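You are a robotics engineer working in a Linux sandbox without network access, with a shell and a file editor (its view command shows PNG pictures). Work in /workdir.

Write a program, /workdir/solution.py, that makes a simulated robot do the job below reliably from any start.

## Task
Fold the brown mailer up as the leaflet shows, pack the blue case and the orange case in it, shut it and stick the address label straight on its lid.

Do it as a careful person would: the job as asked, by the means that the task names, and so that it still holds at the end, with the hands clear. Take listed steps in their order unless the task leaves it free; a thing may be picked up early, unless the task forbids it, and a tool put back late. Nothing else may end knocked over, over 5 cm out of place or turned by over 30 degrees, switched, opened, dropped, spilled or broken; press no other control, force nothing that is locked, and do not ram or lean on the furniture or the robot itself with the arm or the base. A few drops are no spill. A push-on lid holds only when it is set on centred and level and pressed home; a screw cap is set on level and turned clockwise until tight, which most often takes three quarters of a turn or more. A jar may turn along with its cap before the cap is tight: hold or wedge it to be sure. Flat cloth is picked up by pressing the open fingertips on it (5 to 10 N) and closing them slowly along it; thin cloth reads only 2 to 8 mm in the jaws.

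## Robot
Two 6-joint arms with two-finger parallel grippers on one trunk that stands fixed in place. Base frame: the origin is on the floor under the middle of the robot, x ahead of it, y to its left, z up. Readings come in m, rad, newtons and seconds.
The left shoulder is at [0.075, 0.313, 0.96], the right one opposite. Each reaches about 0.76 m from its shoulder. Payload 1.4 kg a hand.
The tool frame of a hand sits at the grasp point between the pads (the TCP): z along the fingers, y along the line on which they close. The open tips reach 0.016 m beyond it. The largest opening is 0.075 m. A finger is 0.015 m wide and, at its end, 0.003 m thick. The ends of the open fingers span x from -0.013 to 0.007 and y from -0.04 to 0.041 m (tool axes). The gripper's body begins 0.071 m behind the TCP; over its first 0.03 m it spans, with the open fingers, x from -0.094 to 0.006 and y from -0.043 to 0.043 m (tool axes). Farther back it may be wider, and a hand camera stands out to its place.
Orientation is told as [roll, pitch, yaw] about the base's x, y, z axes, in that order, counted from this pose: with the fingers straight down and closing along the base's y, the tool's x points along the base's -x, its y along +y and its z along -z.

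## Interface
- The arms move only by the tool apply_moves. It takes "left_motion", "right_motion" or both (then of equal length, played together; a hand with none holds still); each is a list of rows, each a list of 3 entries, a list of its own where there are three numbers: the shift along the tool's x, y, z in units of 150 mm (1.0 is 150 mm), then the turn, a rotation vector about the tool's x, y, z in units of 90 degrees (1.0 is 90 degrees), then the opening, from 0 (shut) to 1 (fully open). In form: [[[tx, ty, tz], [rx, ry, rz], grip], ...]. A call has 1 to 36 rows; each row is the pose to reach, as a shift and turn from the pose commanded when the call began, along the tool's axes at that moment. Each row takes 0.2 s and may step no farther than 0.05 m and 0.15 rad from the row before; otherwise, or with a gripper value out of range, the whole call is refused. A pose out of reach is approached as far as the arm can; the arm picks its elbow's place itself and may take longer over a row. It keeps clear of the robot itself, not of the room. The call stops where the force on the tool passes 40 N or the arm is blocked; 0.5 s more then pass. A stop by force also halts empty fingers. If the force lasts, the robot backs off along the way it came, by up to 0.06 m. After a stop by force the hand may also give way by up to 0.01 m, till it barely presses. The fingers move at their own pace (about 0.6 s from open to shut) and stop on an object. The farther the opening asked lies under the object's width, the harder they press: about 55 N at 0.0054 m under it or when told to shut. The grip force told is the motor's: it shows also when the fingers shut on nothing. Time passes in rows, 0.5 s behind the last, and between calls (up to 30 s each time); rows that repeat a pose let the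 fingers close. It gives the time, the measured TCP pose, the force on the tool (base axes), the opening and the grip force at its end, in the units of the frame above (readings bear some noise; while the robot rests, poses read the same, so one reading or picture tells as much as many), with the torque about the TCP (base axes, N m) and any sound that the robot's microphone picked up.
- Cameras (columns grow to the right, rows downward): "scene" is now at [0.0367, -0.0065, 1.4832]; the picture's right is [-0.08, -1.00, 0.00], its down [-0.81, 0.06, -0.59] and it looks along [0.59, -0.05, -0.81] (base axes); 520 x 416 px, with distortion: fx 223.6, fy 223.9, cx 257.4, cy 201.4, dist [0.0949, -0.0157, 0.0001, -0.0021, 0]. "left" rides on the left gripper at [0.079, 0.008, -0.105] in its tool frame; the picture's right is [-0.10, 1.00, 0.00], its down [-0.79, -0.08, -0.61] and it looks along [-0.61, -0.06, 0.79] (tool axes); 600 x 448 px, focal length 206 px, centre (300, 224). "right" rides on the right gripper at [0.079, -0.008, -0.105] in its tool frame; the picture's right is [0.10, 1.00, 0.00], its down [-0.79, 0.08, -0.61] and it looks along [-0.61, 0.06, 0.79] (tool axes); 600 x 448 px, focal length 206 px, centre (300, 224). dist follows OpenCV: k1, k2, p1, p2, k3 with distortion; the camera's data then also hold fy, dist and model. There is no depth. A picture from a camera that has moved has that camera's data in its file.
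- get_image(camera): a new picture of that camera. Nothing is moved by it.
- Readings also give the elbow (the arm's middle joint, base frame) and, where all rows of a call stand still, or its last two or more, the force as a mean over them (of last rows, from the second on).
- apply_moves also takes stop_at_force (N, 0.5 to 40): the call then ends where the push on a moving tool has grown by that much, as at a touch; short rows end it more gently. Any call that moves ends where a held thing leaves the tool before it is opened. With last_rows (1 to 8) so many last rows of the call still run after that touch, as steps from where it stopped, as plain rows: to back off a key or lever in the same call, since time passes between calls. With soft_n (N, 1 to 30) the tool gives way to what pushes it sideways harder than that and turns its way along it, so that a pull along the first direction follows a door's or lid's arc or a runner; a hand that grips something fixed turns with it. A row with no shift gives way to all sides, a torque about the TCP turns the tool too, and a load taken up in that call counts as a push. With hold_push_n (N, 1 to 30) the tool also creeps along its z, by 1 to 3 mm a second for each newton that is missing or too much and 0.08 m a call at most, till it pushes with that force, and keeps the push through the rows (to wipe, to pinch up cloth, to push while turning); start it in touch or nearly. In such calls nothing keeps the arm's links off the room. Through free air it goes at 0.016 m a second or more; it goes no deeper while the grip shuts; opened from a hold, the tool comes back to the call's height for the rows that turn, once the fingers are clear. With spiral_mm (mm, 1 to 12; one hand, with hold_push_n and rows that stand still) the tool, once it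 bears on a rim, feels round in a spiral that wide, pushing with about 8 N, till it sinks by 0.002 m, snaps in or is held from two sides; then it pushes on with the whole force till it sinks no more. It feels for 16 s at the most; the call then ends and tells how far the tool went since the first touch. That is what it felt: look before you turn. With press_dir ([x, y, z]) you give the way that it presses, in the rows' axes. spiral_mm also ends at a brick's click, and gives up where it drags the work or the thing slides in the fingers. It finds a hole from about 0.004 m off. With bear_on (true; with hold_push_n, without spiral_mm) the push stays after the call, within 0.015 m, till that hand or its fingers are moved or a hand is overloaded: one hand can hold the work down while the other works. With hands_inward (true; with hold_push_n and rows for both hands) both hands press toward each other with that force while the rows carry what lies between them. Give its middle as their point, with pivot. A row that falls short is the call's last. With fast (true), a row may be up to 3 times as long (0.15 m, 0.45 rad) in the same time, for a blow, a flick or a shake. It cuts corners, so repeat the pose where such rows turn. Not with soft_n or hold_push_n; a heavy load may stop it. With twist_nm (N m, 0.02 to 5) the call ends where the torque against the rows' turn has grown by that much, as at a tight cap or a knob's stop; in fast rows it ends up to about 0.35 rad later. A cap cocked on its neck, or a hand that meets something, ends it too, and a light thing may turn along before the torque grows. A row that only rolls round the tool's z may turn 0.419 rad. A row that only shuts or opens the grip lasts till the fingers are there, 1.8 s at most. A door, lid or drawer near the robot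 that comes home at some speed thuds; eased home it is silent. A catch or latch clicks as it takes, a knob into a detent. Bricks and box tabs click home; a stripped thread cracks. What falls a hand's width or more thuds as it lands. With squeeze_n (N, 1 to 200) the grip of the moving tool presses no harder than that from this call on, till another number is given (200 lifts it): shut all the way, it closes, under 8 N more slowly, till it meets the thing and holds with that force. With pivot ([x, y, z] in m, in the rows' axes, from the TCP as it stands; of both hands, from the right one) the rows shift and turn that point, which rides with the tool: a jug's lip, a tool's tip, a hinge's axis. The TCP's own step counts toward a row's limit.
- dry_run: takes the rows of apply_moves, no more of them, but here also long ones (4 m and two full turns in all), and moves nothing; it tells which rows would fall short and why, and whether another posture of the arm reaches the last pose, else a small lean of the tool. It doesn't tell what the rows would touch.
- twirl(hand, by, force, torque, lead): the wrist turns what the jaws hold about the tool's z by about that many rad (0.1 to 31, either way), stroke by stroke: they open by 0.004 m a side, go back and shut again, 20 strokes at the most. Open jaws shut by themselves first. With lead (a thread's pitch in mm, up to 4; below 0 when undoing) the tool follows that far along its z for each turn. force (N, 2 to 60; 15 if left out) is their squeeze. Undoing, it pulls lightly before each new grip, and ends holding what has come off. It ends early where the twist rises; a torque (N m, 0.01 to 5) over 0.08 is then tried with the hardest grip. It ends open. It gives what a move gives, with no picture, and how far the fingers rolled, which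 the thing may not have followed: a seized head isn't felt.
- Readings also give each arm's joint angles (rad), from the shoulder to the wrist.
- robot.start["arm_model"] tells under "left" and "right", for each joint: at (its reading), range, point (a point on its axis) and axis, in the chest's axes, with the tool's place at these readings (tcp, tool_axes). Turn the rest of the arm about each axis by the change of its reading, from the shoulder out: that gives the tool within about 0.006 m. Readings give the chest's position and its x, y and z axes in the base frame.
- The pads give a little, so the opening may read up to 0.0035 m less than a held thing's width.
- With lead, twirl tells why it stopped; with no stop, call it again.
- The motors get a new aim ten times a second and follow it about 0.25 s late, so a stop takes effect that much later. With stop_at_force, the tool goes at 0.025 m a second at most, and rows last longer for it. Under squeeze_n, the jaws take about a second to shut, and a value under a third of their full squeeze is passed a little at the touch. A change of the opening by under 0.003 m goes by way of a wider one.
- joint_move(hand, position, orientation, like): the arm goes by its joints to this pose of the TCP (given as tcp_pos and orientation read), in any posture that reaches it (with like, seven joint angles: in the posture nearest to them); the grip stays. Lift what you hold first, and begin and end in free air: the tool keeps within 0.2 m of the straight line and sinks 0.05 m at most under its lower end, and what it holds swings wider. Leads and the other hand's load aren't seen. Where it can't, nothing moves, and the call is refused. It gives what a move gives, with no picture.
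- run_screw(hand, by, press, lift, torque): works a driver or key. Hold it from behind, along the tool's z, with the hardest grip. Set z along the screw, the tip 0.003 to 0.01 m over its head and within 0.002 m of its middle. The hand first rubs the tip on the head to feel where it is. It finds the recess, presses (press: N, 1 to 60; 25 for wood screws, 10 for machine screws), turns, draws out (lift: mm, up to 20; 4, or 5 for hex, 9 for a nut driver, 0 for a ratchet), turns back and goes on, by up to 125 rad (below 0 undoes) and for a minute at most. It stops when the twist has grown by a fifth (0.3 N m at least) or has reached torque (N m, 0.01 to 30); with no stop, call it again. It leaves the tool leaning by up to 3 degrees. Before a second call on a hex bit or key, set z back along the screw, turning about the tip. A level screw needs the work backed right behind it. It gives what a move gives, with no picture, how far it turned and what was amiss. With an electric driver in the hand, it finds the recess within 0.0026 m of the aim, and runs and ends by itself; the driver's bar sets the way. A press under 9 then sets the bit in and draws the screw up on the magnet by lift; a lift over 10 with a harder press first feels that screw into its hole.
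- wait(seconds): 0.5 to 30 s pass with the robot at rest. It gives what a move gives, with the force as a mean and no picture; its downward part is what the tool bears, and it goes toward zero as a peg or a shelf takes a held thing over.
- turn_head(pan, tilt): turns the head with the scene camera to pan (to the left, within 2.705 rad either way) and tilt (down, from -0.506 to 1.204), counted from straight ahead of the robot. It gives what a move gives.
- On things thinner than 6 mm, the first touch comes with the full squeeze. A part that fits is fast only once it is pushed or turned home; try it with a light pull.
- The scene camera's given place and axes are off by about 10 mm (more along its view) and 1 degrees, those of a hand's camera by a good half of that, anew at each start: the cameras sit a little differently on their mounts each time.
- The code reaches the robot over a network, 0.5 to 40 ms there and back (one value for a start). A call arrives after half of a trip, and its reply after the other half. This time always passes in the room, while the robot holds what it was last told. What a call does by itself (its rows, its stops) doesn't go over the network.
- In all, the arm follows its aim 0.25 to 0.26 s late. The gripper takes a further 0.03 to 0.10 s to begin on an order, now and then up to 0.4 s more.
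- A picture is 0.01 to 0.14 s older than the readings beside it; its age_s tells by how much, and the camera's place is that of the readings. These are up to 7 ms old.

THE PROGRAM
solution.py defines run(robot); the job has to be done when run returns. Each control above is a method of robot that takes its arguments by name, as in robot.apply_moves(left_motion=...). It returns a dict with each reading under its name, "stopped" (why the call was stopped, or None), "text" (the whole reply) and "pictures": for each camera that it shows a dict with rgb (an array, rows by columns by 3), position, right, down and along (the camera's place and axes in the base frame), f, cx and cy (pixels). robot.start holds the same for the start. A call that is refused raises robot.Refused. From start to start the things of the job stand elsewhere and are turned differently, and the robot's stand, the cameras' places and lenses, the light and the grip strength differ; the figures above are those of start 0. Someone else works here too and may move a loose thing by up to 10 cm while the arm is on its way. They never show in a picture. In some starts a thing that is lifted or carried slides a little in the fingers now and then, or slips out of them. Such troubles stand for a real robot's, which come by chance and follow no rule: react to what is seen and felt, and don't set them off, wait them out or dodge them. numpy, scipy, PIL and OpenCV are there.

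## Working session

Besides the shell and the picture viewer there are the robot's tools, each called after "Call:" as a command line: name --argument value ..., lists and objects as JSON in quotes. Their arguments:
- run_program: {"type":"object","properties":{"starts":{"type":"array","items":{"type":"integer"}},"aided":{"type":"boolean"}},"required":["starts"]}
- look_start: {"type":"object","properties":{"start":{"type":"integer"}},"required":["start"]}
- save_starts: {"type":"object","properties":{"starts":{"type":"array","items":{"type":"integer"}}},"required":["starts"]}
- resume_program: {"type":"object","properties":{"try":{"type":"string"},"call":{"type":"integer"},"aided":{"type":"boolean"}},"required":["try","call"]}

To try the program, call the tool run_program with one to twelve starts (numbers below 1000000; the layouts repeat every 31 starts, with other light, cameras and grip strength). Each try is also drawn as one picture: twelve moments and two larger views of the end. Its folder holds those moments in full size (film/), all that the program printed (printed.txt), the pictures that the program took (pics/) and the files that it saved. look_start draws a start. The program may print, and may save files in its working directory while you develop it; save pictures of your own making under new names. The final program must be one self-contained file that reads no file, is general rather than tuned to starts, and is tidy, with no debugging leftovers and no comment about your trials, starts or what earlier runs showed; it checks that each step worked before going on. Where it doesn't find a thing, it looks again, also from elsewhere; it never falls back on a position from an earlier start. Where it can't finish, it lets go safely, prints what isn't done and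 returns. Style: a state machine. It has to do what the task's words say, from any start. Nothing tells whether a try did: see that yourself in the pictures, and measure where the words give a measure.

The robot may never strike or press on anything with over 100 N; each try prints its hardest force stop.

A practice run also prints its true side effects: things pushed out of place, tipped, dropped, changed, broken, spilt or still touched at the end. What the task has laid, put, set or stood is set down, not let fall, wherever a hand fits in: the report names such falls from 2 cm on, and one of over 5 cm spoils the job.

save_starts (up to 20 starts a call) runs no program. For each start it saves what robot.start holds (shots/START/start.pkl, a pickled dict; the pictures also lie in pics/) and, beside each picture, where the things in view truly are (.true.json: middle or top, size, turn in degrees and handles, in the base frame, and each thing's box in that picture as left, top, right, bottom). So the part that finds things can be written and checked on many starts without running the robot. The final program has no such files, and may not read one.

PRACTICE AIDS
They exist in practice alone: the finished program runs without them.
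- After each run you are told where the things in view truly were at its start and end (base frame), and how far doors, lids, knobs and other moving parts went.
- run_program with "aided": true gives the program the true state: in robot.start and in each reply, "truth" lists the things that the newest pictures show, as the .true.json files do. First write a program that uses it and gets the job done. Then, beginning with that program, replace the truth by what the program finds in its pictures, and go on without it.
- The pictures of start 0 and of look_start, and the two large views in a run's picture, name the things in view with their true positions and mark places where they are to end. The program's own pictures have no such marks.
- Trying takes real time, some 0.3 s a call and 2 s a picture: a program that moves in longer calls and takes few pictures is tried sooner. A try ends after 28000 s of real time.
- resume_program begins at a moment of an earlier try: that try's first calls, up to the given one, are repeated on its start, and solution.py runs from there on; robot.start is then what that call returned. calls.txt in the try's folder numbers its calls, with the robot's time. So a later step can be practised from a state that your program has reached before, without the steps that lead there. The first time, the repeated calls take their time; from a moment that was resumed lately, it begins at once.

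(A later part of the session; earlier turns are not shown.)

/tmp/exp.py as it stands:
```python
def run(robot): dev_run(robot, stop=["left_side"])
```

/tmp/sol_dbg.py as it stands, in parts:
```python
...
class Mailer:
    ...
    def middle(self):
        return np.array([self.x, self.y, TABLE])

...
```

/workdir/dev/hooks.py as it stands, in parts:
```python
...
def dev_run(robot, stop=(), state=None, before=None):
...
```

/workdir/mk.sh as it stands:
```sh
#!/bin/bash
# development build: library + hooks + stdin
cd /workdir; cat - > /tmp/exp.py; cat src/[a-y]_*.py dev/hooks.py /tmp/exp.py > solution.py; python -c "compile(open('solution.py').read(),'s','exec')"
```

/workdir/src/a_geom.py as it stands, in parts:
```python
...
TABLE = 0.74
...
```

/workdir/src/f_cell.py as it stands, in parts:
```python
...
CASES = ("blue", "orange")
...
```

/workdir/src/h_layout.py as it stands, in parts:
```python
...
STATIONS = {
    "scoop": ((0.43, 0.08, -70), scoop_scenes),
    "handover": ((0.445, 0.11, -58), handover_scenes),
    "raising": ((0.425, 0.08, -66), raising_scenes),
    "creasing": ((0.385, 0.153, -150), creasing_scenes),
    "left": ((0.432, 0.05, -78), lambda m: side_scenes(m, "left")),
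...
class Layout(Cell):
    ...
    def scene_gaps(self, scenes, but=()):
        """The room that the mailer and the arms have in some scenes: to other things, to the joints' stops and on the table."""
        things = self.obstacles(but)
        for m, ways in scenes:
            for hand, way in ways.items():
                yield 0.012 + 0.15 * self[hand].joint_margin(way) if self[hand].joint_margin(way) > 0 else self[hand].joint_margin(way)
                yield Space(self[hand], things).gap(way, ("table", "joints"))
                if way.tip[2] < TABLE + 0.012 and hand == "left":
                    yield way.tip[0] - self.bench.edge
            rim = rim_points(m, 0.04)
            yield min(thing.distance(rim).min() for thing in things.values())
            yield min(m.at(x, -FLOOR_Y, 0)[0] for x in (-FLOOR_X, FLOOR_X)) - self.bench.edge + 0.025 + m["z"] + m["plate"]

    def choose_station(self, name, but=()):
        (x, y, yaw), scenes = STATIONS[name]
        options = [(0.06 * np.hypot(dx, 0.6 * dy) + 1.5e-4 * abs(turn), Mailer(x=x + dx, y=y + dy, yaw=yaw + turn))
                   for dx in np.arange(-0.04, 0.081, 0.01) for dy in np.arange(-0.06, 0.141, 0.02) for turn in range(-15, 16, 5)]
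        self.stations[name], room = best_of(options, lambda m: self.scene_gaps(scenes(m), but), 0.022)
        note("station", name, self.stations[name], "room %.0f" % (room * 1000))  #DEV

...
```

```bash
cd /workdir && cat src/j_job.py
```

```text
# ---------------------------------------------------------------- the job, as a state machine

class Job(Skills):
    """Each state is a method that does one step, checks it and names the next state."""

    def __init__(self, robot):
        super().__init__(robot)
        self.grasp = FRONT_GRASP
        self.packed = []

    # ------------------------------------------------------------ getting ready

    def look_round(self):
        self.take(self.robot.turn_head(pan=0.0, tilt=1.0))
        self.park("right", "left")
        view = self.look()
        fit = self.find_blank(view, LOOSE)
        self.mailer = fit.thing
        if self.sight_blank(view) is None:
            raise Trouble("the flat mailer isn't to be seen")
        self.survey(view)
        self.calibrate()
        self.survey(self.look())
        for name in STATIONS:
            self.choose_station(name, but=CASES)
        return "clear_cases"

    def clear_cases(self):
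        self.measure()
        for name in CASES:
            self.spot_case(name)
        balls = self.work_balls()
        for name in sorted(CASES, key=lambda name: self.cases[name]["x"]):
            room = (self.cases[name].distance(balls[:, :3]) - balls[:, 3]).min()
            if room < 0.012:
                place, better = self.parking_place(name, balls)
                if better > room + 0.004:
                    self.move_case(name, place)
        self.park()
        for name in CASES:
            self.spot_case(name)
        return "slide_blank"

    def slide_blank(self):
        self.measure()
        for _ in range(9):
            if apart(self.mailer, self.stations["scoop"]) < 0.014:
                return "pinch_side"
            self.slide_stroke(self.slide_path()[1])
        raise Trouble("the blank doesn't slide to its place")

    # ------------------------------------------------------------ front and back wall

    def touch_end(self, m, tilt, grip):
        """Run the left hand's outer fingertip along the table up to the end of the left side. Gives the blank as it is felt there."""
        def way(r, **more):
            return end_way(m, 0, r, tilt, grip, **more)

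        self.run("left", way(125, above=8), way(124, above=2), way(124, down=4), step=0.007, ramp=2)
        self.run("left", way(115, inward=4, down=4), step=0.007, ramp=1.5, rest=1)
        miss = m.own(self["left"].tip(finger_toward(way(0).R, -EZ))) + [FLOOR_X + 114, 0, 0]
        dev_side('touch %s' % miss)  #DEV
        x, y, z = m.at(np.clip(miss[0], -6, 6), 0, np.clip(miss[2], -4, 4))
        return m.but(x=x, y=y, z=z - TABLE)

    def scoop_side(self, m):
        """Curl the end up by the friction of a pad on its edge, till it stays off the table; then slide the pad under it and pinch."""
        for tilt, lifts in ((10, (2, 10)), (14, (2, 10, 20, 31))):
            felt = self.touch_end(m, tilt, 0.55)
            self.run("left", end_way(felt, 0, 115, tilt, 0.55, inward=4), end_way(felt, 2, 115, tilt, 0.55, inward=4), step=0.005, ramp=1.5)
            self.run("left", *[end_way(felt, lift, 114, tilt, 0.55, inward=3.5, up=0.5) for lift in lifts[1:]], step=0.009, rest=len(lifts) // 2)
            dev_side('up')  #DEV
            self.run("left", end_way(felt, lifts[-1] / 3, 115, tilt, 0.55, inward=1.5), end_way(felt, lifts[-1] / 3, 127, tilt, 0.55), step=0.012)
            dev_side('off')  #DEV
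        self.run("left", end_way(felt, 0, 125, 25, 0.36, above=4), end_way(felt, 0, 123, 25, 0.36, down=2), end_way(felt, 0, 114, 25, 0.36, inward=2.5, down=2), step=0.007, ramp=1.5)
        dev_side('in')  #DEV
        self.run("left", end_way(felt, 5, 112, 35, 0.36, inward=2.5), end_way(felt, 9, 106, 50, 0.36, inward=2.5), end_way(felt, 12, 96, 62, 0.3, inward=2.5, up=0.3), step=0.007, rest=1)
        dev_side('under')  #DEV
        R = self["left"].goal.R
        finger = finger_toward(R, -EZ)
        tip = self["left"].tip(finger)
        self.run("left", at_tip(tip, R, 0.3, finger, m.way(1, 0, 0.5)), at_tip(tip, R, 0.04, finger, 0.5 * EZ))
        return self.shut("left") > 1.2

    def pinch_side(self):
        """Work a finger under the end of the left side, which is limp enough for that, while the right hand holds the blank."""
        m = self.mailer
        point = m.at(40, -10, 3)
        R = self.best_axes("right", [(m, point + EZ * 0.001, end_way(m, 0, 123, 10, 0.6))], ("floor", "table"), m.R @ heading(-20, 62, 0, -1), (0, 15, 28, 40))
        self.go("left", end_way(m, 0, 123, 10, 0.6, above=25))
        self.go("right", at_tip(point + EZ * 0.025, R))
        m = self.confirm()
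        self.press_on(at_tip(m.at(40, -10, 3), R), "right", 16)
        for _ in range(4):
            if self.scoop_side(m):
                break
            self.run("left", end_way(m, 12, 130, 50, 0.55), end_way(m, 6, 125, 10, 0.55), step=0.02)
        else:
            raise Trouble("the left hand doesn't get under the blank")
        self.lift_off("right")
        return "take_front"

    def take_front(self):
        """Lift the blank by its left side, and hand its front wall to the right hand."""
        m, station, way = self.mailer, self.stations["handover"], self["left"].goal
        self.go("right", handover_way(station, hanging(station), 0.9).back(0.075))
        over = turned(way, m.middle, EZ * wrap(station["yaw"] - m["yaw"], 360) * DEG, station.middle - m.middle)
        self.run("left", way.but(EZ * 0.03), over.but(EZ * 0.04), lifted_way(station), step=0.02)
        self.wait(1.5)
        self.mailer = hanging(station)
        sway = {"x": 0.012, "y": 0.012, "yaw": 5, "roll": 6, "pitch": 6, "back": 1, "left outer": 6, "left inner": 8}
        self.run("right", handover_way(station, self.measure(sway), 0.9).back(0.045), step=0.02)
        way = handover_way(station, self.measure(sway), 0.9)
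        self.run("right", way, step=0.015)
        self.run("right", way.but(grip=0.16), rest=1)
        if self.shut("right") < 1.2:
            raise Trouble("the right hand missed the front wall")
        self.let_go("left", 0.6, 0.04)
        return "raise_floor"

    def measure_grasp(self, free, cameras=("scene",)):
        """See the mailer, and with it where the right hand holds the front wall."""
        R, t = self.measure(free, cameras).frames["front"]
        (x, y, _), fingers = (self["right"].tip() - t) @ R * 1000, self["right"].pose[1][:, 2] @ R
        self.grasp = x, -FLOOR_Y - y, np.degrees(np.arctan2(-fingers[0], fingers[1]))
        note("grasp", np.array(self.grasp))  #DEV

    def hold_front(self, *steps, **options):
        """Take the front wall through (mailer, push) pairs."""
        self.run("right", *[front_way(m, self.grasp, push) for m, push in steps], **options)
        self.mailer = steps[-1][0]
        if self["right"].gap < 0.0012:
            raise Trouble("the front wall has slipped out of the right hand")

    def raise_floor(self):
        """Stand the floor up about the back crease, while the left hand holds the back wall down."""
        self.hold_front((self.stations["raising"].but(plate=20, front=8, z=0.008), (0, 0)), step=0.015)
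        self.mailer = self.stations["raising"].but(propped=1, pitch=-16, back=7, front=9)
        self.measure_grasp({"pitch": 4, "roll": 3, "front": 4, "back": 4})
        m = self.stations["raising"].but(plate=20, front=8)
        point = m.at(-25, 80, 3)
        scenes = [(m.but(plate=a), point + EZ * 0.001, front_way(m.but(plate=a), self.grasp)) for a in (20, 82)]
        R = self.best_axes("left", scenes, ("back", "lid", "table"), m.R @ aim(lean(15, 126), rot_z(200 * DEG)[:, 0]), (0, 15, 28, 40))
        self.go("left", at_tip(point + EZ * 0.04, R))
        self.run_both({"left": at_tip(point + EZ * 0.014, R), "right": front_way(m, self.grasp)}, step=0.012)
        self.press_on(at_tip(point, R), "left", 16)
        self.mailer = m.but(plate=22, front=5)
        self.measure_grasp({"plate": 3, "front": 4, "lid": 3})
        m = self.mailer.but(front=3, lid=0)
        for plate in (35, 60, 82):
            c, s = np.cos(plate * DEG), np.sin(plate * DEG)
            self.hold_front((m.but(plate=plate), (2 * s + plate / 20 * c, 2 * c - plate / 20 * s)), step=0.015)
        self.lift_off("left", 0.02)
        self.park("left")
        return "crease_back"

    def crease_back(self):
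        """Turn the blank to where the right hand can bend the back crease right over, and then to where its sides are folded."""
        m, there = self.mailer.but(yaw=wrap(self.mailer["yaw"], 360), front=2), self.stations["creasing"]
        self.hold_front((m.but(plate=76, z=0.005), (0, 0)), *[(spun(m, there, t).but(plate=76 + 10 * t, z=0.008), (0, 0)) for t in np.linspace(0, 1, 7)])
        for plate, push in ((88, (0, -2)), (95, (1.5, -6)), (108, (1, -6)), (120, (0, -6)), (132, (-1, -5)), (143, (-1.5, -5))):
            self.hold_front((there.but(plate=plate), push), step=0.012)
        self.wait(3)
        self.hold_front((there.but(plate=120), (0, -3)), (there.but(plate=100, z=0.008), (0, 0)))
        m = self.stations["left"]
        self.hold_front(*[(spun(there, m, t ** 4).placed((0, FLOOR_Y), spun(there, m, t ** 4).at(0, FLOOR_Y, 0), there["yaw"] + (m["yaw"] - there["yaw"]) * t)
                           .but(plate=84 - 36 * t ** 0.5, front=2, z=0.01), (0, 0)) for t in np.linspace(0, 1, 6)])
        self.hold_front((m.but(plate=36, front=4, z=0.004), (0, 0)), (m.but(plate=20, front=24), (0, -2)), (m.but(front=52), (0, -3)),
                        (m.but(front=75), (0, -4)), (m.but(front=92), (0, -5)), step=0.015)
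        self.fold(back=72, front=90)
        self.measure_grasp({"back": 8, "lid": 3, "front": 3})
        return "left_ears"

    # ------------------------------------------------------------ the sides

    def fold_ears(self, hand):
        s = -SIDE[hand]
        for wall, k in (("back", 1), ("front", -1)):
            usual = aim(lean(40, 90 - 90 * s - 25 * k * s), -s * EX)
            self.overbend(hand, "%s %s ear" % (hand, wall), (s * (EAR_X + 31), k * (FLOOR_Y + 27)), 158, 1.3, usual, (20, 30, 40, 50, 60),
                          [self.mailer.but(back=92)] * (wall == "back"))

    def left_ears(self):
        self.hold_front((self.mailer.but(front=92), (0, -12)), ramp=4)
        self.fold_ears("left")
        self.measure({"back": 6, "lid": 3})
        return "left_side"

    def under_side(self, hand, tipped):
        """Tip the box with the other hand, so that a fingertip gets under a side that lies flat, and set it down again."""
        m, other = self.mailer, OTHER[hand]
        self.go(hand, side_way(m, hand, 0, 0, 60, r=76, y=-20, off=0, above=20))
        hold = self.ease(other)
        self.run(other, tipped(hold, 1), step=0.02)
        self.run(hand, side_way(m, hand, 0, 0, 60, r=36, y=-20, off=0, above=13), step=0.015)
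        self.run_both({hand: [side_way(m, hand, 20, 0, 60, y=-16, press=1), side_way(m, hand, 25, 0, 59, press=1.3), side_way(m, hand, 30, 0, 56, press=1.3)],
                       other: [tipped(hold, 0.5), hold, hold.but(push=-14 * EZ)]}, step=0.012, ramp=5)

    def stand_side(self, hand, **options):
        m = self.mailer
        self.run(hand, side_way(m, hand, 50, 0, 42, press=1.2), side_way(m, hand, 70, 0, 25, press=1.3), side_way(m, hand, 90, 5, 10, press=1.5), step=0.012, **options)

    def nudge_back(self):
        """Push the back wall upright by the lid's left wing; it has sagged since it was creased."""
        m = self.mailer
        states = [m.but(back=angle) for angle in (m["back"] - 10, m["back"], 80, 92)]
        spots = [state.on("left wing", -88, 140, -6) for state in states]
        scenes = [(max(state, m, key=lambda m: m["back"]), point, None) for state, (point, _) in zip(states, spots)]
        R = self.best_axes("left", scenes, ("left wing",), m.R @ aim(lean(45, 170), -EY), (20, 30, 40, 50, 60))
        ways = [at_tip(point, R, push=Q[:, 2] * force) for (point, Q), force in zip(spots, (0, 0.2, 0.4, 0.5))]
        self.go("left", ways[0])
        self.run("left", *ways[1:], step=0.015, rest=2)
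        self.run("left", ways[2].back(0), ways[1].back(0), ways[1].back(0).but(m.way(-0.05, 0, 0)), step=0.015)
        self.fold(back=81)

    def roll_side(self, hand):
        """Roll a side over the ears and squeeze it, till the tab of its inner wall is in the floor."""
        m = self.mailer
        self.stand_side(hand)
        self.run(hand, side_way(m, hand, 92, 30, 5, r=36, off=4, press=2), step=0.012)
        for rolled, r, outside, pull in ((60, 34, 0, (-2, -2)), (80, 34, 18, (-1.5, -3)), (95, 34, 16, (-1.5, -3.5)), (112, 34, 12, (-1.5, -4)),
                                         (128, 35, 2, (-1, -4)), (150, 39, 2, (0, -2)), (162, 44, 2, (0, -1))):
            inside = abs(m.own(side_way(m, hand, 92, rolled, 0, r, off=0).tip)[0])
            grip = (85 + outside - inside) / 75 if outside else 0.6
            self.run(hand, side_way(m, hand, 92, rolled, 0, r, off=0, grip=grip, pull=pull), step=0.012)
        way = side_way(m, hand, 92, 180, 0, r=43, off=0, grip=0.14).but(grip=0)
        self.run(hand, way, rest=5, squeeze_n=20)
        self.run(hand, way, rest=2, squeeze_n=6)
        self.run(hand, way.but(push=-15 * EZ), rest=2, ramp=4)
        self.fold(side_done(hand))
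        if not 5 < self[hand].gap * 1000 < 16:
            raise Trouble("the %s side didn't roll over" % hand)

    def seat_side(self, hand, clicks):
        """Press on the ridge of a side whose tab hasn't clicked home yet."""
        m, s = self.mailer, -SIDE[hand]
        for y in (-5, 10, -18):
            if self.clicks > clicks:
                return
            if self[hand].goal.grip == 0 and self[hand].gap > 0.004:
                self.let_go(hand, 0.4, 0.08)
            point = m.at(s * 80.5, y, 59)
            touching = [hand + part for part in (" top", " outer", " inner", " front ear", " back ear")]
            R = self.best_axes(hand, [(m, point, None), (m, point + EZ * 0.04, None)], touching, m.R @ astride(hand, 0, 10), (0, 20, 30))
            self.go(hand, at_tip(point + EZ * 0.03, R))
            self.press_on(at_tip(point, R), hand, 16)
            self.wait(0.5)
            self.lift_off(hand)
        if self.clicks == clicks:
            raise Trouble("the tab of the %s side didn't click home" % hand)

    def left_side(self):
        m, clicks = self.mailer, self.clicks
        self.under_side("left", lambda hold, share: hold.but(EZ * 0.04 * share))
        m = self.measure({"back": 4, "left outer": 10} | self.side_guess("left", 30))
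        self.stand_side("left", rest=3)
        self.run("left", side_way(m, "left", 60, 0, 30), side_way(m, "left", 35, 0, 50), side_way(m, "left", 35, 0, 50, r=80), step=0.015)
        self.fold(side_folds("left", 50, 0))
        self.nudge_back()
        m = self.mailer
        self.go("left", side_way(m, "left", 35, 0, 50, r=80))
        self.run("left", side_way(m, "left", 35, 0, 50))
        self.roll_side("left")
        self.seat_side("left", clicks)
        return "swap_hands"

    def side_guess(self, hand, outer):
        self.fold(side_folds(hand, outer, 0))
        return {hand + " inner": 8}

    def swap_hands(self):
        """Hold the box by its finished side, and carry it to where the right hand has room."""
        if self["left"].gap > 0.004 and self["left"].goal.grip == 0:
            self.run("left", side_grip(self.mailer, "left", 0.5), rest=1, squeeze_n=200)
            self.shut("left", 50)
        else:
            self.take_side("left")
        self.let_go("right", 0.25, 0.07)
        self.fold(front=83)
        self.go("right", PARK["right"].but([0.05, 0.12, 0]))
        self.carry_box(self.stations["right"])
        self.run("left", self["left"].goal.but(push=-12 * EZ), ramp=4)
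        self.measure({"back": 3, "lid": 3})
        return "right_side"

    def right_side(self):
        clicks = self.clicks
        self.fold_ears("right")
        m = self.measure({"back": 3, "lid": 3})
        self.under_side("right", lambda hold, share: turned(hold, m.at(-85, 0, 0), m.way(0, -12 * DEG * share, 0)).but(push=-3 * EZ))
        self.measure({"back": 3, "right outer": 10} | self.side_guess("right", 30))
        self.roll_side("right")
        self.seat_side("right", clicks)
        if self["right"].gap > 0.004:
            self.let_go("right", 0.4, 0.08)
        self.park("right")
        self.choose_station("closing")
        self.carry_box(self.stations["closing"])
        self.let_go("left", 0.45, 0.08)
        self.fold(BOXED)
        return "pack"

    # ------------------------------------------------------------ packing and closing

    def pack(self):
        self.park()
        for name, x in zip(sorted(CASES), (30, -30)):
            if name not in self.packed:
                self.spot_case(name)
                self.measure({"back": 3, "lid": 3})
                case = self.take_case(name)
                self.run("left", case_grip(case, 0).but(EZ * 0.075), step=0.025)
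                m = self.confirm({"back": 3, "lid": 3})

                def way(y, z, grip=0.0):
                    return case_grip(Case(x=m.at(x, y, 0)[0], y=m.at(x, y, 0)[1], z=z / 1000, yaw=m["yaw"]), grip)

                self.go("left", way(-8, 76))
                self.run("left", way(6, 62), way(6, 40), way(4, 10), way(4, 3).but(push=-1.5 * EZ), step=0.012, rest=1)
                self.run("left", way(4, 3, 0.69), rest=1, squeeze_n=200)
                self.run("left", way(2, 30, 0.69), way(-8, 85, 0.69), step=0.02)
                self.packed.append(name)
                self.park("left")
        return "fold_wings"

    def hold_flap(self, hand):
        way = flap_grip(self.mailer.but(flap=max(10, self.mailer["flap"])), hand, 25, 14, 0.8)
        self.go(hand, way.back(0.06))
        self.run(hand, way, step=0.015)
        self.fold(lid=-1, flap=28)
        if self.shut(hand, 40, flap_grip(self.mailer, hand, 20, 12, 0)) < 1.2:
            raise Trouble("the %s hand missed the tuck flap" % hand)
        self.run(hand, flap_grip(self.mailer, hand, 20, 12, 0, (0, -3)))

    def fold_wings(self):
        for hand in ("right", "left"):
            s = -SIDE[hand]
            self.measure({"back": 3, "lid": 4, "flap": 6})
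            self.hold_flap(OTHER[hand])
            self.measure({"back": 3, "lid": 5, "flap": 8})
            self.overbend(hand, hand + " wing", (s * (LID_X + 32), 160), 172, 2.2, aim(lean(50, 90 - 100 * s), -s * EX), (30, 45, 60, 75))
            self.fold({hand + " wing": 95})
            self.park(hand)
            if hand == "right":
                self.let_go("left", 0.8, 0.07)
                self.fold(lid=0, flap=8, back=83)
                self.park("left")
        return "bend_flap"

    def bend_flap(self):
        """Crease the tuck flap with the right hand, which still holds it."""
        m = self.mailer.but(back=81)
        for lid, tilt in ((-8, 35), (-18, 55), (-22, 72), (-24, 85)):
            self.run("right", flap_grip(m.but(lid=lid, flap=tilt + 9 - lid), "right", tilt, 12, 0, (0.5, -5)), step=0.015)
        self.run("right", flap_grip(m.but(back=83, lid=-3, flap=65), "right", 55, 12, 0), step=0.02)
        self.let_go("right", 0.8, 0.07)
        self.fold(back=83, lid=0, flap=56)
        self.park("right")
        self.measure({"back": 3, "lid": 4, "flap": 10})
        return "tuck_lid"

    def tuck_lid(self):
        """Hold the flap bent between the left fingertips and bring the lid down, then press it shut with the right hand."""
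        m = self.mailer.but(back=83, lid=0)
        self.go("left", flap_press(m, 5, 1, off=25))
        self.run("left", flap_press(m, 5, 1, off=4), step=0.01)
        for lid, flap, tilt, grip, press, down in ((5, m["flap"] + 16, 5, 1, 0.3, 1.5), (8, 95, 0, 0.9, 1, 2), (8, 112, 0, 0.65, 1.3, 2)):
            self.run("left", flap_press(m.but(lid=lid, flap=flap), tilt, grip, press=press, down=down), step=0.01)
        for back, lid, flap, tilt, down, forward in ((84, 8, 130, 0, 2, 0), (85, 10, 140, 0, 2, 0), (90, 20, 140, 8, 3, 0.5), (90, 32, 140, 16, 3, 0.5), (90, 45, 132, 20, 2.5, 0),
                                                     (90, 56, 120, 20, 2.5, 0), (90, 65, 110, 20, 2.5, 0), (90, 73, 104, 20, 2.5, 0)):
            self.run("left", flap_span(m.but(back=back, lid=lid, flap=flap), tilt, 32 if lid < 60 else 26, down, forward), step=0.01)
        self.mailer = m = m.but(lid=84, flap=86)
        self.go("right", lid_press(m, off=25), margin=0.005)
        self.run("right", lid_press(m, off=4), lid_press(m, press=3), step=0.008)
        way = self["left"].goal.back(0, 0.9)
        self.run("left", way.but(m.way(0, -0.012, 0.006)), way.but(m.way(-0.02, -0.015, 0.06)), step=0.01)
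        self.park("left")
        self.run("right", lid_press(m.but(lid=90), press=3), lid_press(m.but(lid=95), press=4), lid_press(m.but(lid=97), press=6), step=0.008, rest=1)
        way = self["right"].goal
        self.run("right", way.but(m.way(0, -0.008, 0), push=m.way(0, -2.5, -6)), step=0.004, rest=2)
        self.lift_off("right", 0.05)
        self.fold(SHUT)
        self.park()
        self.measure({"back": 3, "lid": 5})
        return "take_label"

    # ------------------------------------------------------------ the label

    def take_label(self):
        self.find_label(self.look())
        self.go("right", label_way(self.label, 0, -62, 13, 0.5))
        fit = Fit(self.label, [self.look("right")], {"x": 0.004, "y": 0.004, "yaw": 3}, "bright")
        note("label", self.label, fit)  #DEV
        label = self.label
        self.run("right", label_way(label, 0, -24, 1, 0.5), step=0.01)
        self.shut("right", 20)
        self.run("right", *[label_way(label, 0, y, z, 0) for y, z in ((-24, 13), (-20, 25), (-14, 45), (-10, 75))], step=0.005)
        return "stick_label"

    def stick_label(self):
        m = self.measure()
        self.go("right", label_way(m, LABEL_X, -8, 120, 0, 30))
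        self.look("right")
        self.run("right", label_way(m, LABEL_X, -8, 95, 0, 30), label_way(m, LABEL_X, -9, 87, 0, 30), step=0.006)
        self.run("right", label_way(m, LABEL_X, -13, 76, 0, 27), label_way(m, LABEL_X, -14, 67, 0), label_way(m, LABEL_X, -14, 62, 0, down=1), step=0.004, rest=1)
        self.go("left", wipe_way(m, LABEL_X, 30, 85), margin=0.008)
        self.run("left", wipe_way(m, LABEL_X, 30, 64), wipe_way(m, LABEL_X, 30, 58, 2), wipe_way(m, LABEL_X, 30, 58, 6), step=0.006, rest=1)
        self.run("right", label_way(m, LABEL_X, -14, 67, 0.16), rest=1, squeeze_n=200)
        self.run("right", label_way(m, LABEL_X, -35, 68, 0.16), label_way(m, LABEL_X, -50, 80, 0.16), step=0.004)
        self.park("right")
        self.run("left", wipe_way(m, LABEL_X, 5, 58, 6), wipe_way(m, LABEL_X, -24, 58, 6), step=0.006)
        self.lift_off("left", 0.05)
        self.park()
        self.look()
        return None

    def work(self, state="look_round"):
        while state:
            dev_state(self, state)  #DEV
            try:
                state = getattr(self, state)()
            except Moved as trouble:
                note("MOVED", trouble)  #DEV
                if state not in ("clear_cases", "slide_blank", "pack"):
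                    raise
                self.park()
```

```bash
cd /workdir && cat src/e_see.py; cat l
```

```text
# ---------------------------------------------------------------- finding things in pictures

# For each colour: a strong and a weak channel, and the logarithm of their ratio (per unit of the table's warmth, and beyond).
TINTS = {"card": (0, 2, 1, 0.12), "orange": (0, 1, 0.4, 0.33), "blue": (2, 0, -1, 0.38), "paper": (2, 0, -1, -0.15)}


class View:
    """A picture without its distortion, the place and axes of its camera, and what the arms hide in it."""

    def __init__(self, picture, p, R, warmth=None, arms=()):
        self.p, self.R, self.warmth = p, R, warmth
        self.focal = np.array([picture["f"], picture.get("fy", picture["f"])])
        self.centre = np.array([picture["cx"], picture["cy"]])
        self.rgb = np.float32(picture["rgb"])
        self.size = self.rgb.shape[1::-1]
        if "dist" in picture:
            K = np.array([[self.focal[0], 0, self.centre[0]], [0, self.focal[1], self.centre[1]], [0, 0, 1]])
            maps = cv2.initUndistortRectifyMap(K, np.array(picture["dist"], float), None, K, self.size, cv2.CV_32FC1)
            self.rgb = np.maximum(cv2.remap(self.rgb, *maps, cv2.INTER_CUBIC), 0)
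        self.open = np.float32(self.rgb.max(2) > 0)
        for ball in arms:
            depth = self.depth(ball[:3])
            if depth > ball[3] + 0.02:
                radius = (ball[3] + 0.002 + 0.012 * depth) * self.focal[0] * np.linalg.norm(ball[:3] - p) / depth ** 2
                cv2.circle(self.open, tuple(np.int32(self.project(ball[:3]))), int(radius + 1), 0, -1)

    def depth(self, points):
        return (points - self.p) @ self.R[:, 2]

    def project(self, points):
        own = (points - self.p) @ self.R
        return np.clip(own[..., :2] / np.maximum(own[..., 2:], 0.005) * self.focal + self.centre, -3000, 3000)

    @cached_property
    def colour(self):
        """How much more red than blue each pixel holds, how much green beside them, and how bright it is; as logarithms."""
        red, green, blue = cv2.split(np.log(cv2.GaussianBlur(self.rgb, (0, 0), 0.7) + 4))
        return red - blue, green - (red + blue) / 2, green

    @cached_property
    def table_light(self):
        return np.percentile(self.colour[2][abs(self.colour[0] - self.warmth) < 0.04], 70)

    def evidence(self, name):
        """For each pixel, how much it speaks for a thing of a colour."""
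        warmth, light = self.colour[0] - self.warmth, self.colour[2] - self.table_light
        if name == "card":
            return np.where((warmth > 0.12) & (warmth < 0.95), 1.0, -1.0)
        if name == "dark":
            return np.where((warmth < -0.22) & (light < -0.5), 1.0, -0.5)
        if name == "bright":
            return np.where((warmth < -0.08) & (light > -0.25), 1.0, -0.5)
        return np.where((self.tint(name) > 8) & (light > -1.7), 1.0, 0.0)

    def tint(self, name):
        """A picture that is above zero on things of a colour, and blends evenly across their edges."""
        channels = cv2.split(self.rgb + 4)
        if name == "bright":
            return (channels[1] - 0.65 * np.exp(self.table_light)) / 4
        strong, weak, share, beyond = TINTS[name]
        ratio = np.exp((share * self.warmth + beyond) / 2)
        return channels[strong] / ratio - channels[weak] * ratio

    def outline(self, thing):
        """A mask of what a thing would cover."""
        mask = np.zeros(self.size[::-1], np.uint8)
        for R, t, outline, thickness in thing.slabs():
            faces = np.vstack([outline + EZ * thickness / 2, outline - EZ * thickness / 2]) @ R.T + t
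            cv2.fillConvexPoly(mask, cv2.convexHull(np.int32(self.project(faces) * 16)), 1, cv2.LINE_8, 4)
        return mask


def sample(image, pixels):
    pixels = np.float32(pixels)
    rows = pixels.reshape(-1, pixels.shape[-2], 2)
    return cv2.remap(np.float32(image), rows[..., 0], rows[..., 1], cv2.INTER_LINEAR).reshape(pixels.shape[:-1])


def plan_grid(x, y, z, step):
    """Points of a level grid over two ranges."""
    X, Y = np.meshgrid(np.arange(*x, step), np.arange(*y, step), indexing="ij")
    return np.stack([X, Y, np.full_like(X, z)], -1)


def table_warmth(view):
    """The table's colour: the shade that is most common along with that of the card, which is a fixed step warmer."""
    pixels = view.project(plan_grid((0.25, 0.68), (-0.3, 0.35), TABLE, 0.004))
    warmth, _, light = (sample(channel, pixels) for channel in view.colour)
    warmth = warmth[(sample(view.open, pixels) > 0.99) & (light > 4.3)]
    shades = np.arange(-0.1, 0.45, 0.01)
    share = [np.mean(abs(warmth - w) < 0.03) * (np.mean(abs(warmth - w - 0.235) < 0.04) + 0.02) for w in shades]
    return float(np.median(warmth[abs(warmth - shades[np.argmax(share)]) < 0.05]))


def search(view, thing, evidence, turns, x, y, height=0.0, step=0.004):
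    """Try a thing at all places of two ranges and at some turns: the best one, and how well the evidence fills it."""
    reach = max(np.linalg.norm(outline @ R.T + t - thing.middle, axis=1).max() for R, t, outline, _ in thing.slabs()) + 0.03
    n = int(reach / step)
    grid = plan_grid((x[0] - n * step, x[1] + n * step), (y[0] - n * step, y[1] + n * step), TABLE + height, step)
    field = sample(evidence * view.open, view.project(grid))
    near = view.project(plan_grid((-n - 0.01, n), (-n - 0.01, n), 0, 1) * step + [thing["x"], thing["y"], TABLE + height])
    best = (-np.inf, thing, 0.0)
    for turn in turns:
        turned = thing.but(yaw=thing["yaw"] + turn)
        shape = sample(view.outline(turned), near)
        score = cv2.matchTemplate(field, shape, cv2.TM_CCORR)
        i, j = np.unravel_index(score.argmax(), score.shape)
        if score[i, j] > best[0]:
            best = score[i, j], turned.but(x=grid[i + n, j + n, 0], y=grid[i + n, j + n, 1]), score[i, j] / max(shape.sum(), 1)
    return best[1:]


def rim_of(thing, step=0.004):
    """Points along the rims of a thing's plates: the plate's number, the point and the way that the rim runs there."""
    rim = []
    for i, (_, _, outline, _) in enumerate(thing.slabs()):
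        for a, b in zip(outline, np.roll(outline, -1, 0)):
            n = int(np.linalg.norm(b - a) / step - 0.5)
            rim += [(i, *(a + (b - a) * (k + 1) / (n + 1)), *unit(b - a)) for k in range(n)]
    rim = np.array(rim)
    return np.int32(rim[:, 0]), rim[:, 1:4], rim[:, 4:]


def carried(slabs, index, points):
    """Points of plates, taken into the room."""
    R, t = (np.array([slab[k] for slab in slabs])[index] for k in (0, 1))
    return np.einsum("nij,nj->ni", R, points) + t


def skyline(view, thing, rim):
    """The rim points that a view should show against the background: plate, point, and the outward way in the picture."""
    slabs, (index, points, runs) = thing.slabs(), rim
    half = np.array([slab[3] / 2 for slab in slabs])[index, None] * EZ
    here, ahead, above = (view.project(carried(slabs, index, points + d)) for d in (0, runs * 1e-3, half))
    normal = (ahead - here)[:, ::-1] * [1, -1]
    length = np.linalg.norm(normal, axis=1)
    normal = np.vstack([normal, -normal]) / (np.tile(length, 2)[:, None] + 1e-9)
    index, length = np.tile(index, 2), np.tile(length, 2)
    points = np.tile(points, (2, 1)) + np.tile(half, (2, 1)) * np.sign(np.sum(np.tile(above - here, (2, 1)) * normal, 1))[:, None]
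    room = carried(slabs, index, points)
    probes = view.project(room)[:, None] + normal[:, None] * np.array([2.0, 3.5])[:, None]
    depth = view.depth(room)
    keep = (sample(view.outline(thing), probes).max(1) < 0.3) & (sample(view.open, probes).min(1) > 0.99)
    keep &= (depth > 0.04) & (length * depth > 0.25e-3 * view.focal[0])
    return index[keep], points[keep], normal[keep]


def edge_offsets(tint, view, pixels, normals, spans):
    """How far outward of some pixels a colour ends, and whether it does so clearly."""
    steps = np.arange(-int(spans.max()) - 4, int(spans.max()) + 4.1, 0.5)
    lines = pixels[:, None] + normals[:, None] * steps[:, None]
    profile, free = sample(tint, lines), sample(view.open, lines) > 0.99
    level = gaussian_filter1d(profile, 1.5)
    fall = -gaussian_filter1d(profile, 2.0, order=1)
    crossing = (np.roll(level, 4, 1) > 0) & (np.roll(level, -4, 1) < 0) & np.roll(free, 5, 1) & np.roll(free, -5, 1)
    peak = crossing & (fall >= np.roll(fall, 1, 1)) & (fall > np.roll(fall, -1, 1)) & (fall > 0.8) & (abs(steps) <= spans[:, None])
    k = np.clip(np.argmax(peak * np.sqrt(abs(fall)) * np.exp(-(steps / spans[:, None]) ** 2), 1), 1, len(steps) - 2)
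    rows = np.arange(len(k))
    a, b, c = fall[rows, k - 1], fall[rows, k], fall[rows, k + 1]
    return steps[k] + 0.25 * np.clip((a - c) / (a - 2 * b + c - 1e-9), -1, 1), peak[rows, k]


class Fit:
    """A thing laid onto its skyline in some views. free tells what may change in its state, and by about how much."""

    def __init__(self, thing, views, free, colour="card"):
        names, prior = list(free), np.array(list(free.values()), float)
        start, rim = np.array([thing[name] for name in names]), rim_of(thing)
        tints = [view.tint(colour) for view in views]
        shift, information = np.zeros(len(names)), np.eye(len(names))
        self.thing, self.count, self.share = thing, 0, 0.0
        for looseness in (1.0, 0.8, 0.55, 0.35, 0.2, 0.1, 0.05, 0.0):
            rows = self._measure(views, tints, rim, names, prior, looseness)
            if not rows:
                break
            slopes, offsets, found, spans, pixel = (np.concatenate(part) for part in zip(*rows))
            move = np.zeros(len(names))
            for tightness in (0.5, 0.35, 0.25, 0.2, 0.2):
                miss = offsets - slopes @ move
                weight = found / (1 + (miss / np.maximum(spans * tightness, np.maximum(0.7 * pixel, 1.2e-3))) ** 2) ** 2
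                weight = weight / np.maximum(spans * tightness, 0.003) ** 2
                information = slopes.T @ (slopes * weight[:, None]) + np.eye(len(names))
                move = np.linalg.solve(information, slopes.T @ (weight * offsets) - shift)
            shift = shift + move
            self.thing = thing.but(dict(zip(names, start + shift * prior)))
            agrees = found & (abs(offsets - slopes @ move) < np.maximum(pixel, 0.002))
            self.count, self.share = int(agrees.sum()), float(agrees.mean())
        self.spread = dict(zip(names, np.sqrt(np.diag(np.linalg.inv(information))) * prior))

    def _measure(self, views, tints, rim, names, prior, looseness):
        """For each skyline point, in metres across the view: how it moves with the state and where the edge is seen."""
        thing, rows = self.thing, []
        nudged = [thing.but({name: thing[name] + 0.01 * size}).slabs() for name, size in zip(names, prior)]
        for view, tint in zip(views, tints):
            index, points, normals = skyline(view, thing, rim)
            if len(index):
                room = carried(thing.slabs(), index, points)
                pixels, pixel = view.project(room), view.depth(room) / view.focal[0]
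                slopes = np.array([np.sum((view.project(carried(slabs, index, points)) - pixels) * normals, 1) for slabs in nudged]).T * 100
                spans = np.minimum(np.maximum(2.5, 0.003 / pixel) + 2 * looseness * np.linalg.norm(slopes, axis=1), 45)
                offsets, found = edge_offsets(tint, view, pixels, normals, spans)
                rows.append((slopes * pixel[:, None], offsets * pixel, found, spans * pixel, pixel))
        return rows


def fingertips(rgb):
    """The pixels of the two open fingertips in a hand's picture, if they stand against an even, bright ground."""
    grey = rgb.mean(2)
    top, left = 150, 190
    part = grey[top:250, left:410]
    dark, bright = np.percentile(part, 5), np.percentile(part[:60], 60)
    mask = cv2.morphologyEx(np.uint8(part < dark + 0.42 * (bright - dark)), cv2.MORPH_OPEN, np.ones((3, 3), np.uint8))
    labels, tips = cv2.connectedComponents(mask)[1], []
    for columns in (slice(15, 80), slice(145, 205)):
        found = labels[-1, columns][labels[-1, columns] > 0]
        if not len(found):
            return None
        ys, xs = np.nonzero(labels == np.bincount(found).argmax())
        if ys.min() < 8:
            return None
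        u, v = int(round(xs[ys <= ys.min() + 1].mean())) + left, ys.min() + top
        patch = grey[v - 6:v + 7, u - 11:u + 12]
        ground = np.r_[patch[1:4, 5:-5].ravel(), patch[3:8, 3:6].ravel(), patch[3:8, -6:-3].ravel()]
        contrast = np.median(ground) - np.percentile(grey[v + 6:v + 12, u - 5:u + 6], 25)
        if ground.std() >= 0.1 * contrast:
            return None
        cover = np.clip((np.median(ground) - patch[:, 4:-4]) / contrast, -0.2, 1)
        width, solid = cover.sum(1), np.clip(cover - 0.15, 0, 1)
        k = np.argmax(width > 2)
        row = k - (width[k] - 2) / (width[k] - width[k - 1])
        tips.append([u + np.interp(row + 2, np.arange(13), solid @ np.arange(-7, 8) / (solid.sum(1) + 1e-9)), v - 6 + row])
    return np.array(tips)


class Bench:
    """The table as the scene camera sees it: its near edge, and how far points are from whatever else stands on it."""
    X, Y, STEP = (0.08, 0.98), (-0.8, 0.85), 0.005

    def __init__(self, view, things):
        warmth, green, light = view.colour
        bare = (abs(warmth - view.warmth) < 0.075) & (light > view.table_light - 0.7)
        bare &= abs(green - np.median(green[bare])) < 0.05
        grid = plan_grid(self.X, self.Y, TABLE, self.STEP)
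        x, y = grid[..., 0], grid[..., 1]
        wide = cv2.morphologyEx(np.uint8(sample(bare, view.project(grid)) > 0.5), cv2.MORPH_OPEN, np.ones((5, 5), np.uint8))
        columns = wide.sum(0) > 12
        self.edge = np.median(x[wide.argmax(0), 0][columns & (y[0] < 0.5)]) + 0.008
        on_table = (x > self.edge + 0.012) & (y > y[0][columns].min() + 0.02)
        for thing in things:
            bare |= cv2.dilate(view.outline(thing), np.ones((9, 9), np.uint8)) > 0
        taken = on_table & (sample(bare, view.project(grid)) < 0.5)
        _, labels, stats, _ = cv2.connectedComponentsWithStats(np.uint8(taken))
        taken &= stats[labels, cv2.CC_STAT_AREA] > 5
        self.levels = []
        for height, probes in ((0.018, ()), (0.095, (0.015, 0.03, 0.045)), (0.27, (0.07, 0.1, 0.13, 0.16))):
            for z in probes:
                taken &= sample(~bare * view.open, view.project(grid + EZ * z)) > 0.5
            taken &= (x > self.edge + 0.36) | (height < 0.1)
            self.levels.append((height, cv2.distanceTransform(np.uint8(~taken), cv2.DIST_L2, 5).clip(0, 200) * self.STEP))

    def distance(self, points):
        rows, columns = self.levels[0][1].shape
        i = np.clip(np.int32((points[:, 0] - self.X[0]) / self.STEP + 0.5), 0, rows - 1)
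        j = np.clip(np.int32((points[:, 1] - self.Y[0]) / self.STEP + 0.5), 0, columns - 1)
        return np.min([np.hypot(field[i, j], np.maximum(points[:, 2] - TABLE - height, 0)) for height, field in self.levels], 0)
#!/bin/bash
# usage: l [start] [tail n]
d=$(ls -d /workdir/runs/*_start${1:-*}|tail -1); echo $d
cat $d/log.txt | cut -c1-220 | tail -${2:-1000}
```

```bash
cd /workdir && python - <<'E'
import re
p='src/h_layout.py'; s=open(p).read()
s=s.replace('+ 0.025 + m["z"] + m["plate"]','+ 0.025 + m.middle[2] - TABLE + m["plate"]')
open(p,'w').write(s)
E
./mk.sh <<'E'
def again(job):
    for name in list(STATIONS)[1:]: job.choose_station(name, but=CASES)
def run(robot): dev_run(robot, stop=['left_side'], before=again)
E
```

```text
(no output)
```

Call:
resume_program --try "079_start13" --call 89 --aided true

```text
start 13: the program ran to its end; ended at 311 s after 79 calls; force stops 0; side effects: pin mailer front is still touched; picture: runs/087_start13/film.png
truly, at the start (base frame, m): brown mailer middle [0.431, -0.007, 0.741], turned -88.0 degrees; blue case middle [0.578, 0.268, 0.748], turned 11.0 degrees; brown mailer inside top [0.435, -0.006, 0.743], turned -88.0 degrees; orange case middle [0.593, 0.175, 0.748], turned 90.0 degrees; address label middle [0.512, -0.339, 0.815], turned -79.0 degrees; brown mailer right front ear middle [0.359, -0.11, 0.741], turned to -0.0 degrees (shut 90.0, open 0.0); brown mailer right outer wall middle [0.434, -0.118, 0.741], turned to -0.0 degrees (shut 90.0, open 0.0); brown mailer front wall middle [0.354, -0.009, 0.741], turned to 0.0 degrees (shut 90.0, open 0.0); brown mailer right wall top middle [0.435, -0.148, 0.741], turned to -0.0 degrees (shut 90.0, open 0.0); brown mailer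 left front ear middle [0.352, 0.092, 0.741], turned to -0.0 degrees (shut 90.0, open 0.0); brown mailer right inner wall middle [0.436, -0.178, 0.741], turned to -0.0 degrees (shut 90.0, open 0.0); brown mailer left inner wall middle [0.426, 0.165, 0.741], turned to -0.0 degrees (shut 90.0, open 0.0); brown mailer left wall top middle [0.427, 0.135, 0.741], turned to -0.0 degrees (shut 90.0, open 0.0); brown mailer left outer wall middle [0.428, 0.104, 0.741], turned to -0.0 degrees (shut 90.0, open 0.0); brown mailer right back ear middle [0.51, -0.106, 0.741], turned to 0.0 degrees (shut 90.0, open 0.0); brown mailer back wall middle [0.508, -0.004, 0.741], turned to -0.0 degrees (shut 90.0, open 0.0)
truly, at the end (base frame, m): brown mailer middle [0.437, 0.001, 0.741], turned -73.0 degrees; blue case middle [0.6, 0.302, 0.748], turned -89.0 degrees; brown mailer inside top [0.44, 0.003, 0.743], turned -73.0 degrees; orange case middle [0.515, 0.334, 0.748], turned 147.0 degrees; address label middle [0.512, -0.339, 0.815], turned -79.0 degrees; brown mailer right front ear middle [0.42, -0.11, 0.768], turned to 0.6 degrees (shut 90.0, open 0.0); brown mailer front wall middle [0.39, -0.013, 0.769], turned to 91.6 degrees (shut 90.0, open 0.0); brown mailer left front ear middle [0.386, 0.071, 0.767], turned to 85.6 degrees (shut 90.0, open 0.0); brown mailer left outer wall middle [0.404, 0.107, 0.743], turned to 3.7 degrees (shut 90.0, open 0.0); brown mailer left wall top middle [0.394, 0.137, 0.745], turned to -1.0 degrees (shut 90.0, open 0.0); brown mailer left back ear middle [0.451, 0.092, 0.774], turned to 84.3 degrees (shut 90.0, open 0.0); brown mailer left inner wall middle [0.386, 0.165, 0.746], turned to -0.8 degrees (shut 90.0, open 0.0); brown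 mailer right outer wall middle [0.47, -0.105, 0.742], turned to 0.0 degrees (shut 90.0, open 0.0); brown mailer right wall top middle [0.479, -0.134, 0.742], turned to 0.9 degrees (shut 90.0, open 0.0); brown mailer left lid wing middle [0.496, 0.116, 0.836], turned to 1.0 degrees (shut 90.0, open 0.0); brown mailer right back ear middle [0.524, -0.077, 0.765], turned to 0.2 degrees (shut 90.0, open 0.0)
truly, parts that move: brown mailer right front ear turns from 90 (shut) to 0 (open) degrees: -0 at the start, -0 to 0.7 on the way, 0.6 at the end; brown mailer right outer wall turns from 90 (shut) to 0 (open) degrees: -0 at the start, -1.9 to 2.6 on the way, 0 at the end; brown mailer front wall turns from 90 (shut) to 0 (open) degrees: 0 at the start, -6.1 to 91.6 on the way, 91.6 at the end; brown mailer right wall top turns from 90 (shut) to 0 (open) degrees: -0 at the start, -0.1 to 1 on the way, 0.9 at the end; brown mailer left front ear turns from 90 (shut) to 0 (open) degrees: -0 at the start, -1.3 to 151.7 on the way, 85.6 at the end; brown mailer right inner wall turns from 90 (shut) to 0 (open) degrees: -0 at the start, -0 to 0.7 on the way, 0.7 at the end; brown mailer left inner wall turns from 90 (shut) to 0 (open) degrees: -0 at the start, -5.3 to 11.4 on the way, -0.8 at the end; brown mailer left wall top turns from 90 (shut) to 0 (open) degrees: -0 at the start, -3.9 to 12.5 on the way, -1 at the end
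```

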